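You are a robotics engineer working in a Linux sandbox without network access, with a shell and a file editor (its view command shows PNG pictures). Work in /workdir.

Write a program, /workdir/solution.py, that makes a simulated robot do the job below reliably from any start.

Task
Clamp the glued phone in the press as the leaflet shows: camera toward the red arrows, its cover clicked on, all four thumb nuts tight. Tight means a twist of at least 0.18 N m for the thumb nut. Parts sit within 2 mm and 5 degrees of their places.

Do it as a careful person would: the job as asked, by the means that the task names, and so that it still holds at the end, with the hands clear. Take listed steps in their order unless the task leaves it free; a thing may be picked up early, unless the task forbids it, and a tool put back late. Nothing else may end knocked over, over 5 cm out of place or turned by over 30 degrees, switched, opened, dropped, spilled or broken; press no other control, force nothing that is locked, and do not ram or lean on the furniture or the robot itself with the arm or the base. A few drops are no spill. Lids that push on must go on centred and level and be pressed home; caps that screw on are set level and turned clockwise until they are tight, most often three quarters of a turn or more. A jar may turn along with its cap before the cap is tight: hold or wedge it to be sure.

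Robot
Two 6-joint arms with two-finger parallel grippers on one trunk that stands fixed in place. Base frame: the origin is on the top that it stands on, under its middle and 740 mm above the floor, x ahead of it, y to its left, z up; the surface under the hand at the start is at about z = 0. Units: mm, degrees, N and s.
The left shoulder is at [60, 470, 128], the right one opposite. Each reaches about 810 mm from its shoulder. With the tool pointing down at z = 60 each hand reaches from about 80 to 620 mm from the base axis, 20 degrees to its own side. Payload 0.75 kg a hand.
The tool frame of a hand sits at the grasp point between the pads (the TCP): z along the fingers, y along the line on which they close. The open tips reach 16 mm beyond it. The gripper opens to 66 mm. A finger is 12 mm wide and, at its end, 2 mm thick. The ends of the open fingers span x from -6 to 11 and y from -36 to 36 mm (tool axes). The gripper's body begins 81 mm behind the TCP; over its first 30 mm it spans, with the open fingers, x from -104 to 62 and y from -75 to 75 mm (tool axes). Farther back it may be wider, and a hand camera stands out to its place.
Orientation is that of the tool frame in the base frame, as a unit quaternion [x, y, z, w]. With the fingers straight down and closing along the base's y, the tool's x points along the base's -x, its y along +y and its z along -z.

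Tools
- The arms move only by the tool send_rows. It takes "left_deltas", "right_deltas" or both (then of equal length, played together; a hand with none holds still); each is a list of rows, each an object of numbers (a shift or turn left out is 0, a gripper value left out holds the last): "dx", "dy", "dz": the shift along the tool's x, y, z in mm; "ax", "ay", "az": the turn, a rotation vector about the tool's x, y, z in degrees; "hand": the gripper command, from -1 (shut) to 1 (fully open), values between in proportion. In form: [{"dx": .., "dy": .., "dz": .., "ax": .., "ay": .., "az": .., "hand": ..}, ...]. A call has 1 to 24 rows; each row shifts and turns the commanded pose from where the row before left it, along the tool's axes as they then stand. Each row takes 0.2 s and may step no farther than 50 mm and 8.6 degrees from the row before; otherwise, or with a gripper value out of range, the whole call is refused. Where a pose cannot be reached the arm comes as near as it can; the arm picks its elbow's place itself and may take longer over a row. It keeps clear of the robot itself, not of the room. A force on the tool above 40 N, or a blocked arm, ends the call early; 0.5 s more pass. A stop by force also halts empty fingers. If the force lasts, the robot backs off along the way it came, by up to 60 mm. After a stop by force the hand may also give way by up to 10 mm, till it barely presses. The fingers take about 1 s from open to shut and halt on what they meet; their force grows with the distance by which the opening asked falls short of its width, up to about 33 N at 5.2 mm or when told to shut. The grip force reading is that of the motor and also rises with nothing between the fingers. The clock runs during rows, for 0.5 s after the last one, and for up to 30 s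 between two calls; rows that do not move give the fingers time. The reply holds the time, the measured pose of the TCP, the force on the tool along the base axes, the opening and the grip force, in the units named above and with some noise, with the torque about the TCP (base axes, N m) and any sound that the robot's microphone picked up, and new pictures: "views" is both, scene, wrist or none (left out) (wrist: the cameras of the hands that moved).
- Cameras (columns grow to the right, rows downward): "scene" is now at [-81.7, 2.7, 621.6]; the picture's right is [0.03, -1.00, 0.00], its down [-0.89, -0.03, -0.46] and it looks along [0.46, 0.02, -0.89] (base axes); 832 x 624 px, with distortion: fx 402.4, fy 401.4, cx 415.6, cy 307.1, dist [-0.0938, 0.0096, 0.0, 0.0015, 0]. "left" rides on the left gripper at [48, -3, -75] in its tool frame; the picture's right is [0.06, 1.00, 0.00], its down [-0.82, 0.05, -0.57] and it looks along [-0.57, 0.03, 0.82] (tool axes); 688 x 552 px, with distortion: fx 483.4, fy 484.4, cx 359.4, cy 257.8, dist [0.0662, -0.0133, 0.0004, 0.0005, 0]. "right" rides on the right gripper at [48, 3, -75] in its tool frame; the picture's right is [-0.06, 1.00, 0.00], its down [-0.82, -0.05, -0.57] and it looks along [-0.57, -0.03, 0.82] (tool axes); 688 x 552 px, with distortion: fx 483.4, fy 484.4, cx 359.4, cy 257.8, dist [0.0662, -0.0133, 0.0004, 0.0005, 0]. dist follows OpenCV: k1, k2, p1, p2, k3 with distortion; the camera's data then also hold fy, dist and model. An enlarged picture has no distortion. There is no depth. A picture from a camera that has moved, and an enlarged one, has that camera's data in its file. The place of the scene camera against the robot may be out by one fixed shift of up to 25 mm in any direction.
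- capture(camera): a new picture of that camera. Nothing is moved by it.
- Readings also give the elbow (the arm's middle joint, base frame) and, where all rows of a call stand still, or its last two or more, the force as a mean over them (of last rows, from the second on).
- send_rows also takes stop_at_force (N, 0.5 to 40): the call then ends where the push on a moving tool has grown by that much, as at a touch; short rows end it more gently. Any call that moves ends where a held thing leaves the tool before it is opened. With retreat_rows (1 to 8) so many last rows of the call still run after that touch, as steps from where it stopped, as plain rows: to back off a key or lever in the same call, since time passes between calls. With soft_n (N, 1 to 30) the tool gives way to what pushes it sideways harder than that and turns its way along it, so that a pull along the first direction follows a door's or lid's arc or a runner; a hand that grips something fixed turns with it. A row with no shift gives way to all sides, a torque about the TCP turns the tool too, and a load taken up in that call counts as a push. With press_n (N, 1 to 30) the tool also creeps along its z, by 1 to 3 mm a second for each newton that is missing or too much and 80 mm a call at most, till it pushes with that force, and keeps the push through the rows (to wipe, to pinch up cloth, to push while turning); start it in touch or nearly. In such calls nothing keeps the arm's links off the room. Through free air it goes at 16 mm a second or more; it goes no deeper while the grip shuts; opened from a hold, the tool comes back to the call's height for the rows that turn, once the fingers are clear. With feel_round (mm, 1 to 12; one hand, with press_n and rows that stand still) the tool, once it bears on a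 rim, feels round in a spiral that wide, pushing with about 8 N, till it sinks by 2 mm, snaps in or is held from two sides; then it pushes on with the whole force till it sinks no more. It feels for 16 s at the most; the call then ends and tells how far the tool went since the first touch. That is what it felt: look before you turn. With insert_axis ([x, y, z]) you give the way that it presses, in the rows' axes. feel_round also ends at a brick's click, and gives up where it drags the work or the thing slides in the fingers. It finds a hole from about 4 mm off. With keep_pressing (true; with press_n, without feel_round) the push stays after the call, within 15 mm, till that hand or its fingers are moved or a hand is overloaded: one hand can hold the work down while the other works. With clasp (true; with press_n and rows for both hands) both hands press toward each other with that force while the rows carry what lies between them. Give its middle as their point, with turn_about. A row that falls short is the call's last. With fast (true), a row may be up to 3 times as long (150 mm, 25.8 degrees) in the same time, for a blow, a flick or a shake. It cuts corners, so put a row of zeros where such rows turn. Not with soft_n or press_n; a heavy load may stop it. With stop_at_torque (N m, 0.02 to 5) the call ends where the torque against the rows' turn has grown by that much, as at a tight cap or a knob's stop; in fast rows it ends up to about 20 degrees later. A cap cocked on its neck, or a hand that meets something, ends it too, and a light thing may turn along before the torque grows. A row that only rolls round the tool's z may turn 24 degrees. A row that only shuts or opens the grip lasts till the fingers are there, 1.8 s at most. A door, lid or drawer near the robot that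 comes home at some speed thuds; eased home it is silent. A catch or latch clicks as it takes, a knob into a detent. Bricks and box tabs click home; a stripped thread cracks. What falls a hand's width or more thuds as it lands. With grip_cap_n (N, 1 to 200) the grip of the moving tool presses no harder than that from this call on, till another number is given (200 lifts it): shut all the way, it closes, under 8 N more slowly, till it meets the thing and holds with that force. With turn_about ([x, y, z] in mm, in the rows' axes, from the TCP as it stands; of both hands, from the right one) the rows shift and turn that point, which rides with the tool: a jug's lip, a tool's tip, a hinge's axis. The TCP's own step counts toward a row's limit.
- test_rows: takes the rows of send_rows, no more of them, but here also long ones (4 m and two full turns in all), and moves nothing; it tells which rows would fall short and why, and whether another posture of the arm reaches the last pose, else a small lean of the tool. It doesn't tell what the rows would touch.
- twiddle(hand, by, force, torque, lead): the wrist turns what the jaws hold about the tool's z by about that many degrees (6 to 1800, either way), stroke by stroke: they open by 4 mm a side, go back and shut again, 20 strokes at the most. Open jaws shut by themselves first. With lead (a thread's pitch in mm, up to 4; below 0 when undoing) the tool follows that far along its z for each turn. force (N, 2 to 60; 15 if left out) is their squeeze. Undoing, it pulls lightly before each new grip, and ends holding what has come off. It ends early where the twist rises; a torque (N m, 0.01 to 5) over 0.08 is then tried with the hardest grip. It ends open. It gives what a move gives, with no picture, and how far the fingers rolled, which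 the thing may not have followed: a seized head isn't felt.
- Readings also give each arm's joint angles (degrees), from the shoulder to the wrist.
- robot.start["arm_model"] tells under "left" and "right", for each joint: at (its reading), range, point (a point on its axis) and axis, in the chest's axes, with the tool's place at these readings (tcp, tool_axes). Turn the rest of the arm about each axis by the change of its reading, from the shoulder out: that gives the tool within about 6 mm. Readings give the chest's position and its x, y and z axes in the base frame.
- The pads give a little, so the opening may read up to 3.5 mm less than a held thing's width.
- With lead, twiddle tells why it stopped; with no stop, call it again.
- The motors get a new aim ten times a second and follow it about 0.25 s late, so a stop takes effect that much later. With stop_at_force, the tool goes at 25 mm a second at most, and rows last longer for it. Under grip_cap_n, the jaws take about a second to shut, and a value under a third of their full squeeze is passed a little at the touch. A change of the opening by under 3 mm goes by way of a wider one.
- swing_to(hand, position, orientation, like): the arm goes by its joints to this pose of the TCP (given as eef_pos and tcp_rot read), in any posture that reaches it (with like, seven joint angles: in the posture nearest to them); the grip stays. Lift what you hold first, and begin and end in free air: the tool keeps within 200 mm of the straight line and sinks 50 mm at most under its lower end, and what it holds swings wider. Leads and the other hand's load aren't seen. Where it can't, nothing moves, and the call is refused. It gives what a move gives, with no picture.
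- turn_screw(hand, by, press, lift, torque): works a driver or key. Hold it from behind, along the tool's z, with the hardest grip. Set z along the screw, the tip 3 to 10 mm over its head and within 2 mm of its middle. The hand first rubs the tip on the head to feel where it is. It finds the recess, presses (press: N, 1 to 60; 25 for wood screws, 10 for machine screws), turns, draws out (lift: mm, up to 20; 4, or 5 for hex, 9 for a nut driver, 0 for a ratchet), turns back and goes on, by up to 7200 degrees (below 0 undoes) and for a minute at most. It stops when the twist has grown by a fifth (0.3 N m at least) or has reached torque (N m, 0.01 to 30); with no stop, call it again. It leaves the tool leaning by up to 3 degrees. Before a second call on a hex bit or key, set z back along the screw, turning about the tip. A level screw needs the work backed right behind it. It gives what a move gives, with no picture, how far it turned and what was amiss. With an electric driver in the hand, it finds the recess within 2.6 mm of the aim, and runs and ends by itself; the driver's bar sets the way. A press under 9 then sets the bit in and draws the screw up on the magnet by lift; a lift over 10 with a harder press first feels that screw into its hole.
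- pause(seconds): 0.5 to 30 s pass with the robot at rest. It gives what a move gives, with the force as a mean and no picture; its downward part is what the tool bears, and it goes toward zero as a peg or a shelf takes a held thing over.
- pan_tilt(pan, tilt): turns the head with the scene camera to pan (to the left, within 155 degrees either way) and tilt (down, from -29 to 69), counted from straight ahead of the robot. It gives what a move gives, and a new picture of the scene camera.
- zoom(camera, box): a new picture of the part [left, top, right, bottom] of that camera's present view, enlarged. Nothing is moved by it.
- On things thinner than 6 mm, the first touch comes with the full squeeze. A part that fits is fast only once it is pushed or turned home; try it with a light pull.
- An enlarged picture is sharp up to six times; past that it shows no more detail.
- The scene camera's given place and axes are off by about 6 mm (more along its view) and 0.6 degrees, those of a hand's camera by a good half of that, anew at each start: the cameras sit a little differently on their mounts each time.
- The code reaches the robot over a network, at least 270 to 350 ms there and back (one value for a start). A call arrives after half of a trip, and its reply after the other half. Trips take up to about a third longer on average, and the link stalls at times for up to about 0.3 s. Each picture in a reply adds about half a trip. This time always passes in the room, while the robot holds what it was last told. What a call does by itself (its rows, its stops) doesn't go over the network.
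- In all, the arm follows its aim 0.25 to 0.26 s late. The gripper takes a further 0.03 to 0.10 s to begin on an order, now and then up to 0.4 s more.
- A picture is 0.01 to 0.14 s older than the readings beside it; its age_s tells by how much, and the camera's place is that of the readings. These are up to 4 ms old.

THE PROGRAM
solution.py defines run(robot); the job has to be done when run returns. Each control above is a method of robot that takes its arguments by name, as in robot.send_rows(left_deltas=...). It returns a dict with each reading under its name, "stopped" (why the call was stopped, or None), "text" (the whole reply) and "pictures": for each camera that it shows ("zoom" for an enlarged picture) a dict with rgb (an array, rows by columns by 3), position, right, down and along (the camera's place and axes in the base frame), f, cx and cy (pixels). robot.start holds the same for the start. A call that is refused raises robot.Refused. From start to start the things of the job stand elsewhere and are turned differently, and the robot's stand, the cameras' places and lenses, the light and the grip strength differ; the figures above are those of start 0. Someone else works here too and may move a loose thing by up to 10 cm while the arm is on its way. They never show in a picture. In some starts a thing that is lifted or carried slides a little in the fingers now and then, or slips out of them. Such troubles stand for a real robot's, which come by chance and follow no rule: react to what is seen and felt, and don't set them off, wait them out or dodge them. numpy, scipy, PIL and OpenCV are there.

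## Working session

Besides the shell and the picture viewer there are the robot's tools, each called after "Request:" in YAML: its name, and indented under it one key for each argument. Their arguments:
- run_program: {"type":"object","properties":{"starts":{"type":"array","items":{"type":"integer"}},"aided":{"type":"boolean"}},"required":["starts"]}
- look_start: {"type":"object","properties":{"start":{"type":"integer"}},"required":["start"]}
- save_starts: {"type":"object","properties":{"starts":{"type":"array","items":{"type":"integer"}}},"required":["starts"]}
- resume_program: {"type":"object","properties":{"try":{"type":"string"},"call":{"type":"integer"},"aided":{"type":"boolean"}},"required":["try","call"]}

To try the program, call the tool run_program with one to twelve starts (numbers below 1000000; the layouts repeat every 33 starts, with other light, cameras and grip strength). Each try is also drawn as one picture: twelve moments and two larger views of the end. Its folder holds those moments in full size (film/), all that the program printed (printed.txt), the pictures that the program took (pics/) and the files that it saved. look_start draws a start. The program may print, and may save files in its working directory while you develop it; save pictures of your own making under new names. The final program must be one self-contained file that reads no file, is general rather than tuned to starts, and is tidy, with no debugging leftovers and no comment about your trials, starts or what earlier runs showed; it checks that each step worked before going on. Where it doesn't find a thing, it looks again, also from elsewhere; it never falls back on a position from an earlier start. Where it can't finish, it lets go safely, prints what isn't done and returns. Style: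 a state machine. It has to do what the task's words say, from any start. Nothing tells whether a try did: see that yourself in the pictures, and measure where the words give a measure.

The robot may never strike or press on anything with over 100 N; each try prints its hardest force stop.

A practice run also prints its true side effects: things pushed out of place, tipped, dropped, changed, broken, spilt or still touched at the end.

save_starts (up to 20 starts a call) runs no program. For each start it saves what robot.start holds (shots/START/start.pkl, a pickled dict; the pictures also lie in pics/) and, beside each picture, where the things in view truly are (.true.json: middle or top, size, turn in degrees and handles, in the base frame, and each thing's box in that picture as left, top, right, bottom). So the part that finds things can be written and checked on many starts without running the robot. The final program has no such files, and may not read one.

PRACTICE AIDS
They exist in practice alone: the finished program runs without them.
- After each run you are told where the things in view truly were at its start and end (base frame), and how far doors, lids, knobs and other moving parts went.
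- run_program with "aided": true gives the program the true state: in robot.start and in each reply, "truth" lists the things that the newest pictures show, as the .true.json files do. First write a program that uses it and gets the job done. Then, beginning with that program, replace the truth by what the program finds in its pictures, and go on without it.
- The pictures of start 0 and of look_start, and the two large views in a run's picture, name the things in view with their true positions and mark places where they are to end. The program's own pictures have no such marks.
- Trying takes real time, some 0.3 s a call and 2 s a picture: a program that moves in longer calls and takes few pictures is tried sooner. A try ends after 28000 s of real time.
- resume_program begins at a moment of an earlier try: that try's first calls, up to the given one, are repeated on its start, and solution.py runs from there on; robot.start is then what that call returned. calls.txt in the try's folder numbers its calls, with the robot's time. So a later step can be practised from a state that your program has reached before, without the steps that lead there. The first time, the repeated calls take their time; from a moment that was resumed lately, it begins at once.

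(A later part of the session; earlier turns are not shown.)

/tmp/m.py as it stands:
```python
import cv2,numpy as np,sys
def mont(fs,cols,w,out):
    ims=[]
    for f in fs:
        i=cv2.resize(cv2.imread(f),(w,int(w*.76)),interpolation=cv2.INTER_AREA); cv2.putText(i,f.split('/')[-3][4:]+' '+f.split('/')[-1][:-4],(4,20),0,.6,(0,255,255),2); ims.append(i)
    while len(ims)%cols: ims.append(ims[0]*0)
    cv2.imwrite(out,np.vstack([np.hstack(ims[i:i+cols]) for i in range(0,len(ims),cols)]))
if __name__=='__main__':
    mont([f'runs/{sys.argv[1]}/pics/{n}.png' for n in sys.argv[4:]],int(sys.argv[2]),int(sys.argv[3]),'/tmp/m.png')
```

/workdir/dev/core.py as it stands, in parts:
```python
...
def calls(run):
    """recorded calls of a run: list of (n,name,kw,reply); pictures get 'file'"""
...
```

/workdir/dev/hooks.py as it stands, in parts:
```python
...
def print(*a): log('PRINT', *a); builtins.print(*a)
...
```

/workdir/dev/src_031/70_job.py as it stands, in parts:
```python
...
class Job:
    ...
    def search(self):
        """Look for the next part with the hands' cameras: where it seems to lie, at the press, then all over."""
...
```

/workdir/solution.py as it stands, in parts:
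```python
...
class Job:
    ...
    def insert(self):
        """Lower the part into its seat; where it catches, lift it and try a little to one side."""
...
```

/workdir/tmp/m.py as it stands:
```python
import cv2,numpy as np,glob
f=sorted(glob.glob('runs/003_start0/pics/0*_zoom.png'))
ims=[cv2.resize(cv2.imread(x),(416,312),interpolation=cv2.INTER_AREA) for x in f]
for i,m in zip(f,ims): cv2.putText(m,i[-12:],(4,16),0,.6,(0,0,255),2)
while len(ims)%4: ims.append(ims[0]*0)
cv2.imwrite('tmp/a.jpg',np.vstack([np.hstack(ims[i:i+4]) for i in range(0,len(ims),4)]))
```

View /tmp/m.png

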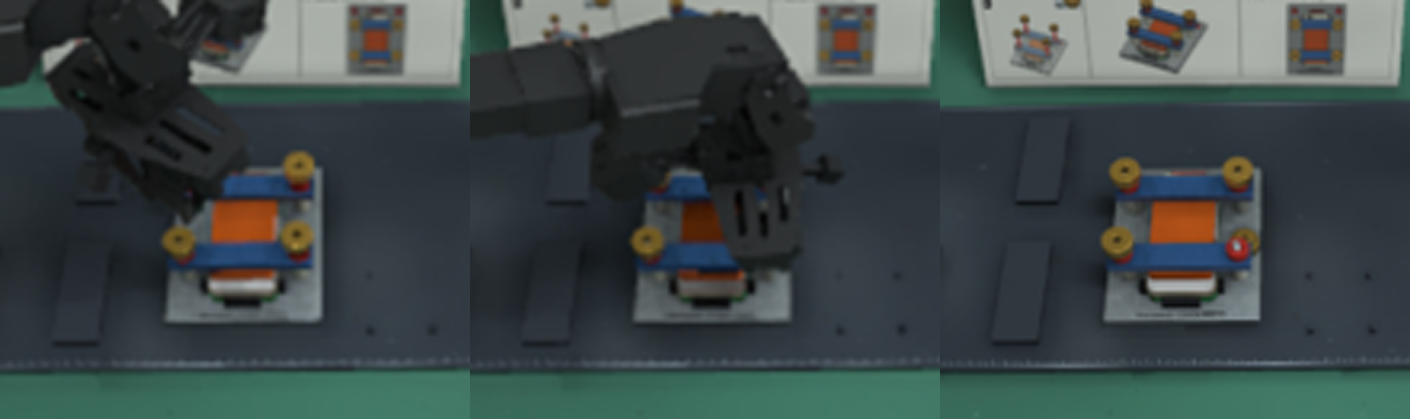

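```bash
cd /workdir && python3 - <<'E'
import re,glob,os
for run in sorted(glob.glob('runs/0[23][0-9]_start*')):
    if int(run[5:8])<26 or not os.path.exists(run+'/log.txt'): continue
    out=[];cur=None
    for l in open(run+'/log.txt'):
        if '== run_down' in l: cur=[]; out.append(cur)
        elif '== ' in l: cur=None
        elif cur is not None and 'roll_to' in l:
            a=re.search(r'roll_to (\S+) at (\S+) twist (\S+) w (\S+) tip-in-press \[(.*?)\]',l)
            if a and a[1]=='130':
                p=[float(x) for x in a[5].split()]; cur.append((a[2],float(a[3]),float(a[4]),((abs(p[0])-35)**2+(abs(p[1])-48)**2)**.5,p[2]))
    print(run[5:],' | '.join(f'{len(c)}@{c[-1][0]} t{c[-1][1]:.2f} omax{max(x[3] for x in c):.0f} z{min(x[4] for x in c):.0f}-{max(x[4] for x in c):.0f} w{min(x[2] for x in c):.0f}' for c in out if c))
E
python3 - <<'E'
import glob
for run in sorted(glob.glob('/workdir/runs/027_*')+glob.glob('/workdir/runs/031_*')):
    L=[l.split() for l in open(run+'/calls.txt')]; t=[float(l[1]) for l in L]; out=[]; cur=[]
    for i in range(1,len(L)):
        if L[i][3]!='send_rows':
            big=[x for x in cur if x>3.3]
            if len(big)>=8: out.append(f'{len(big)}:{cur[-4]:.1f}')
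            cur=[]
        else: cur.append(t[i]-t[i-1])
    print(run[14:],out)
E
python3 dev/nuts.py 030_start158 030_start146 | cut -c1-330
```

```text
026_start34 8@-9 t-0.18 omax2 z38-42 w22 | 8@-10 t-0.11 omax2 z37-44 w23 | 8@5 t-0.17 omax1 z37-45 w22 | 8@-24 t-0.10 omax3 z40-45 w23
026_start35 8@5 t-0.17 omax2 z37-43 w22 | 8@98 t-0.17 omax3 z38-45 w22 | 8@-10 t-0.12 omax1 z37-42 w22 | 8@-9 t-0.16 omax1 z38-43 w23
026_start39 8@-30 t-0.16 omax1 z38-43 w22 | 8@7 t-0.20 omax2 z38-44 w22 | 8@-18 t-0.11 omax1 z38-44 w22 | 8@22 t-0.20 omax1 z38-41 w22
026_start40 8@19 t-0.30 omax1 z37-42 w21 | 8@1 t-0.20 omax2 z38-43 w22 | 8@-38 t-0.25 omax2 z37-42 w23 | 8@-32 t-0.18 omax2 z38-45 w23
026_start42 8@-24 t-0.22 omax2 z37-42 w22 | 8@-8 t-0.22 omax2 z38-43 w22 | 8@-45 t-0.09 omax3 z38-43 w23 | 8@-35 t-0.15 omax1 z39-44 w22
026_start44 8@-10 t-0.16 omax1 z38-43 w22 | 8@-11 t-0.15 omax2 z37-43 w22 | 8@-34 t-0.19 omax3 z38-44 w23 | 8@9 t-0.16 omax1 z37-43 w23
026_start48 8@-27 t-0.24 omax2 z37-44 w23 | 8@-29 t-0.22 omax2 z37-42 w22 | 8@-7 t-0.36 omax2 z37-42 w21 | 8@-12 t-0.27 omax1 z38-42 w22
026_start52 
026_start54 8@-13 t-0.22 omax2 z37-42 w22 | 8@-6 t-0.21 omax2 z38-44 w22 | 8@-24 t-0.05 omax1 z38-43 w23 | 8@-10 t-0.16 omax1 z37-43 w23
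026_start56 8@-20 t-0.17 omax2 z37-41 w22 | 8@-26 t-0.14 omax2 z38-43 w22 | 8@2 t-0.19 omax4 z38-42 w22 | 8@-5 t-0.20 omax1 z39-44 w22
026_start59 8@-34 t-0.13 omax1 z38-42 w22 | 8@56 t-0.16 omax6 z38-46 w21 | 8@-22 t-0.10 omax3 z38-42 w22 | 8@-13 t-0.15 omax2 z38-45 w23
026_start60 8@-22 t-0.14 omax2 z37-41 w22 | 8@-15 t-0.15 omax2 z39-44 w22 | 8@-20 t-0.09 omax2 z38-42 w22 | 8@-21 t-0.14 omax1 z37-43 w23
029_start1 
029_start11 
029_start13 
029_start2 
029_start23 
029_start5 
029_start8 
029_start86 
029_start9 
030_start13 
030_start131 8@9 t-0.25 omax2 z37-40 w22 | 8@-9 t-0.12 omax2 z38-43 w22 | 8@0 t-0.11 omax3 z38-45 w22 | 8@3 t-0.32 omax3 z37-45 w22
030_start133 8@-16 t-0.17 omax1 z37-41 w22 | 8@-2 t-0.22 omax3 z37-45 w23 | 8@-19 t-0.12 omax2 z38-42 w22 | 8@-10 t-0.16 omax1 z37-43 w22
030_start136 
030_start139 8@-37 t-0.16 omax3 z37-43 w22 | 8@0 t-0.21 omax1 z37-43 w22 | 9@-26 t-0.24 omax2 z38-46 w22 | 8@-28 t-0.22 omax1 z39-44 w23
030_start143 8@0 t-0.23 omax2 z37-42 w22 | 8@34 t-0.14 omax4 z36-44 w22 | 8@-24 t0.02 omax2 z37-41 w21 | 8@-38 t-0.12 omax1 z38-44 w23
030_start146 8@-22 t-0.23 omax2 z37-42 w23 | 8@-24 t-0.16 omax1 z38-43 w21 | 8@-2 t-0.14 omax2 z37-41 w22 | 8@-13 t-0.28 omax3 z39-45 w23
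030_start150 8@-22 t-0.21 omax2 z37-42 w23 | 8@-11 t-0.11 omax1 z37-44 w22 | 8@-27 t-0.08 omax2 z36-41 w22 | 8@-12 t-0.14 omax2 z37-43 w22
030_start154 8@-14 t-0.17 omax4 z37-42 w22 | 8@-22 t-0.02 omax1 z36-42 w21 | 8@-8 t-0.27 omax1 z38-44 w22 | 8@-21 t-0.05 omax1 z37-42 w22
030_start158 8@4 t-0.19 omax2 z37-42 w22 | 8@-1 t-0.15 omax1 z38-44 w22 | 8@-18 t-0.04 omax2 z37-42 w22 | 8@-13 t-0.13 omax2 z38-45 w22
030_start163 8@-19 t-0.16 omax1 z39-42 w21 | 8@-28 t-0.16 omax2 z39-43 w22 | 8@-30 t-0.13 omax2 z39-44 w22 | 8@8 t-0.21 omax3 z38-44 w21
030_start65 8@-19 t-0.14 omax2 z37-43 w22 | 8@-9 t-0.14 omax2 z38-42 w22 | 8@13 t-0.19 omax2 z36-42 w22 | 8@-24 t0.00 omax2 z38-43 w22
027_start64 ['15:5.4', '15:5.7', '15:5.2', '15:5.1']
027_start65 []
027_start66 ['15:5.3', '15:4.0', '15:6.2', '13:4.0']
027_start69 ['15:5.8', '15:5.1', '15:5.3', '15:6.1']
027_start70 ['15:5.7', '15:5.8', '15:4.4', '15:4.6']
027_start71 ['15:5.9', '15:4.4', '15:5.6', '13:6.6']
027_start76 ['15:6.1', '15:3.8', '15:5.0', '15:6.5']
027_start78 ['15:5.3', '15:5.7', '15:5.7', '15:5.0']
027_start80 ['15:5.9', '15:6.3', '15:5.1', '15:4.5']
027_start86 []
027_start89 ['15:5.7', '15:4.0', '15:4.1', '15:5.6']
027_start93 ['15:5.2', '15:6.4', '15:4.7', '15:5.8']
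031_start136 ['15:6.1', '15:6.0', '15:5.6', '15:6.0']
031_start200 ['15:5.0', '15:5.9', '15:5.3', '15:5.8']
031_start201 ['15:3.6', '15:4.0', '15:5.3', '15:4.7']
031_start202 ['15:6.1', '15:5.3', '15:6.1', '15:6.3']
031_start203 ['15:4.8', '15:6.4', '15:4.8', '15:5.5']
031_start204 ['15:6.5', '15:5.5', '15:4.8', '15:5.8']
031_start205 ['15:4.7', '15:4.8', '15:5.9', '15:5.4']
031_start206 ['15:4.5', '15:3.8', '15:5.7', '15:6.2']
031_start207 ['15:5.1', '15:3.8', '15:5.8', '15:5.6']
031_start208 ['15:6.2', '15:6.3', '15:4.8', '15:6.3']
031_start209 ['15:4.4', '15:4.7', '15:5.8', '15:4.8']
031_start210 ['15:4.8', '15:6.9', '15:5.8', '25:1.6']
## 030_start158
[621] see4.9 (z42 o1) (z39 o1 w21.5) (z41 o1) (z39 o0 w22.5) (z38 o0) (z39 o0) (z37 o1) S4(z39 o2 t-19) see-1.5 D23.2: 7 11 18 13 25 22 23 23 22 29 33 34 35 39 26 see-1.4
[682] see6.4 (z44 o0) (z41 o1 w22.0) (z39 o1 w22.9) (z39 o1 w22.6) (z42 o1 w22.7) (z38 o1) (z40 o0) S-1(z38 o1 t-15) see0.4 D23.5: 8 17 17 17 17 24 24 24 34 24 33 29 30 28 26 25 27 D24.5: 3 6 1 3 15 17 24 24 28 27 D24.7: 26 16 22 12 D24.1: -9 7 8 27 27 38 38 30 D24.8: 17 24 12 D23.7: -2 9 17 17 45 see0.4
[802] see5.4 (z42 o1) (z39 o1 w22.0) (z38 o2) (z41 o1) (z40 o1) (z39 o1) (z38 o1) S-18(z37 o1) see-0.7 D23.3: 20 23 33 31 32 34 26 32 35 D24.9: 8 8 -6 D23.3: 19 34 32 37 25 D24.8: 23 13 13 19 42 see-1.0
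[883] see6.1 (z41 o2 w21.9) (z45 o0) (z42 o0) (z43 o1) (z38 o1 w22.5) (z39 o2) (z40 o1) S-13(z38 o0 t-13) see0.1 D23.5: -1 14 23 29 25 25 36 29 36 29 31 32 36 D25.1: 11 7 3 0 -3 D23.6: 32 34 34 31 37 47 see0.3
## 030_start146
[478] see5.1 (z39 o0 w22.6) (z42 o2) (z39 o0) (z41 o1) (z38 o1) (z40 o0) (z37 o2) S-22(z38 o1 t-23) see-0.9 D24.7: 25 32 32 27 37 38 32 34 19 see-1.0
[540] see6.6 (z42 o1 w22.7) (z40 o1) (z39 o0 w21.3) (z41 o1) (z43 o1 w22.9) (z41 o1) (z38 o1 w22.9) S-24(z40 o1 t-16) see0.5 D23.5: 5 15 12 22 21 25 25 33 32 32 39 36 45 see0.6
[606] see6.0 (z41 o0) (z40 o1 w22.3) (z38 o2 w22.6) (z38 o1) (z41 o2) (z41 o1) (z37 o1) S-2(z38 o0 t-14) see-0.2 D23.4: 4 19 23 35 32 34 39 44 see-0.4
[671] see6.4 (z43 o1) (z41 o2) (z45 o1) (z39 o2) (z39 o3 w22.8) (z41 o3 w22.8) (z42 o1) S-13(z40 o0 w22.9 t-28) see0.0 D23.5: 9 26 35 42 see0.1
```

```bash
cd /workdir && python3 - <<'E'
import glob,os,sys
sys.path.insert(0,'/tmp')
from m import mont
fs=[]
for s in (201,202,206,207,208):
    run=f'runs/031_start{s}'
    P=sorted((p for p in glob.glob(run+'/pics/*.png') if not os.path.basename(p).startswith('000')),key=lambda p:int(os.path.basename(p).split('_')[0]))
    L=[l.split() for l in open(run+'/calls.txt')]
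    k=-1; last=max(i for i,p in enumerate(P) if p.endswith('scene.png'))
    for l in L:
        if l[3] in('capture','zoom','pan_tilt'): k+=1
        if l[3]=='swing_to' and float(l[1])>90 and k<last: fs.append(P[k]); print(s,l,P[k])
mont(fs,3,480,'/tmp/m.png')
E
cmp solution.py dev/solution_031.py && cmp solution.py runs/031_start209/solution.py && echo "solution.py = the file that was tried"
python3 -m py_compile solution.py && grep -nE "open\(|pickle|truth|imwrite|TODO|debug" solution.py; head -24 solution.py
```

```text
201 ['438', '779.1', 's', 'swing_to'] runs/031_start201/pics/465_right.png
202 ['62', '116.5', 's', 'swing_to'] runs/031_start202/pics/065_left.png
202 ['488', '858.5', 's', 'swing_to'] runs/031_start202/pics/519_left.png
206 ['104', '188.8', 's', 'swing_to'] runs/031_start206/pics/115_left.png
207 ['458', '794.0', 's', 'swing_to'] runs/031_start207/pics/487_right.png
208 ['470', '871.0', 's', 'swing_to'] runs/031_start208/pics/503_right.png
solution.py = the file that was tried
"""Clamp the glued phone in the press, step by step as the leaflet shows.

Units are mm, degrees, N and s; poses are 4 x 4 matrices in the base frame.
"""
from dataclasses import dataclass
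from itertools import islice, product

import cv2
import numpy as np
from scipy.spatial import ConvexHull
from scipy.spatial.transform import Rotation

# ---------------------------------------------------------------------------
# Geometry
# ---------------------------------------------------------------------------

DOWN = np.diag([-1.0, 1.0, -1.0, 1.0])


def shift(x=0.0, y=0.0, z=0.0):
    pose = np.eye(4)
    pose[:3, 3] = x, y, z
    return pose
```

View /tmp/m.png

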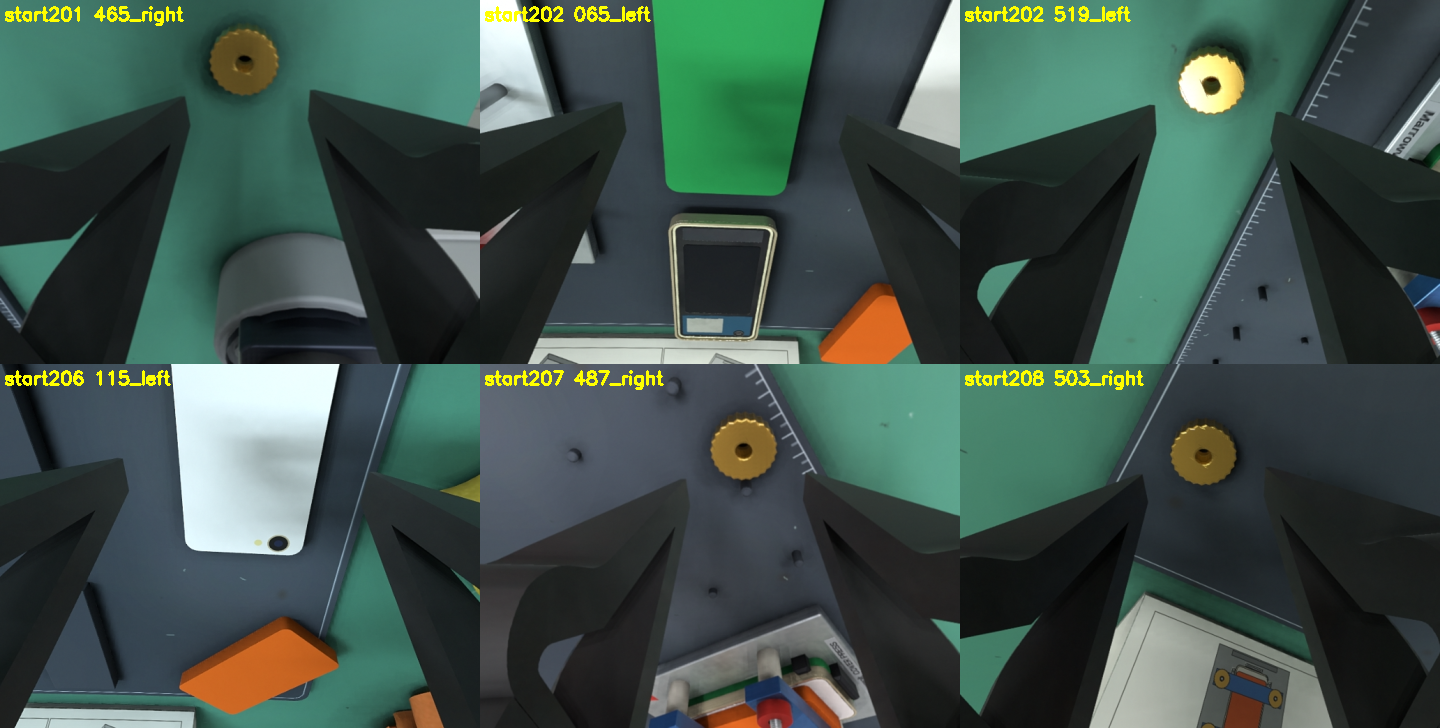

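View /workdir/runs/031_start202/film.png

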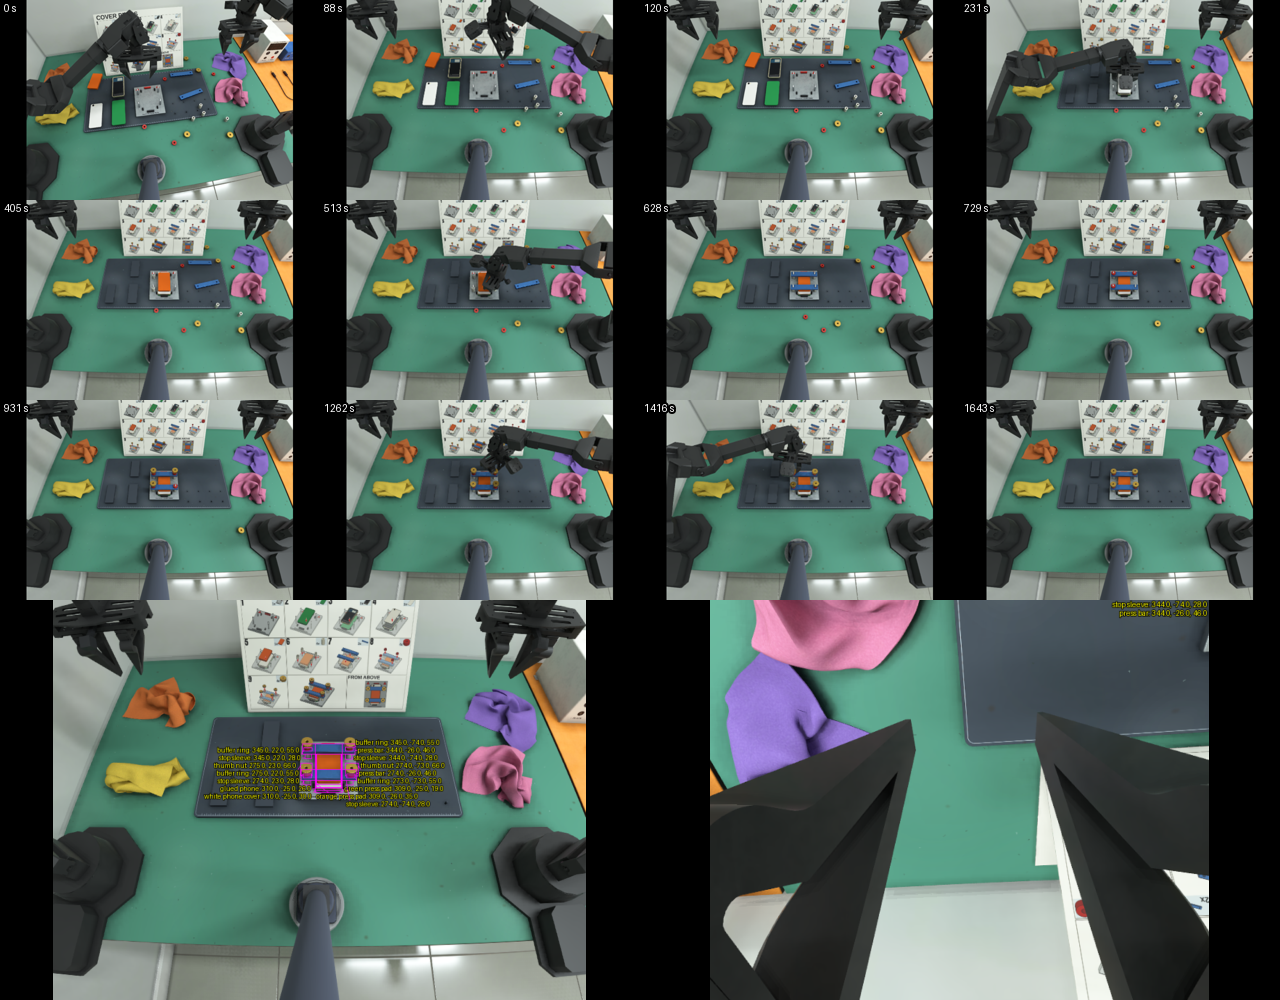

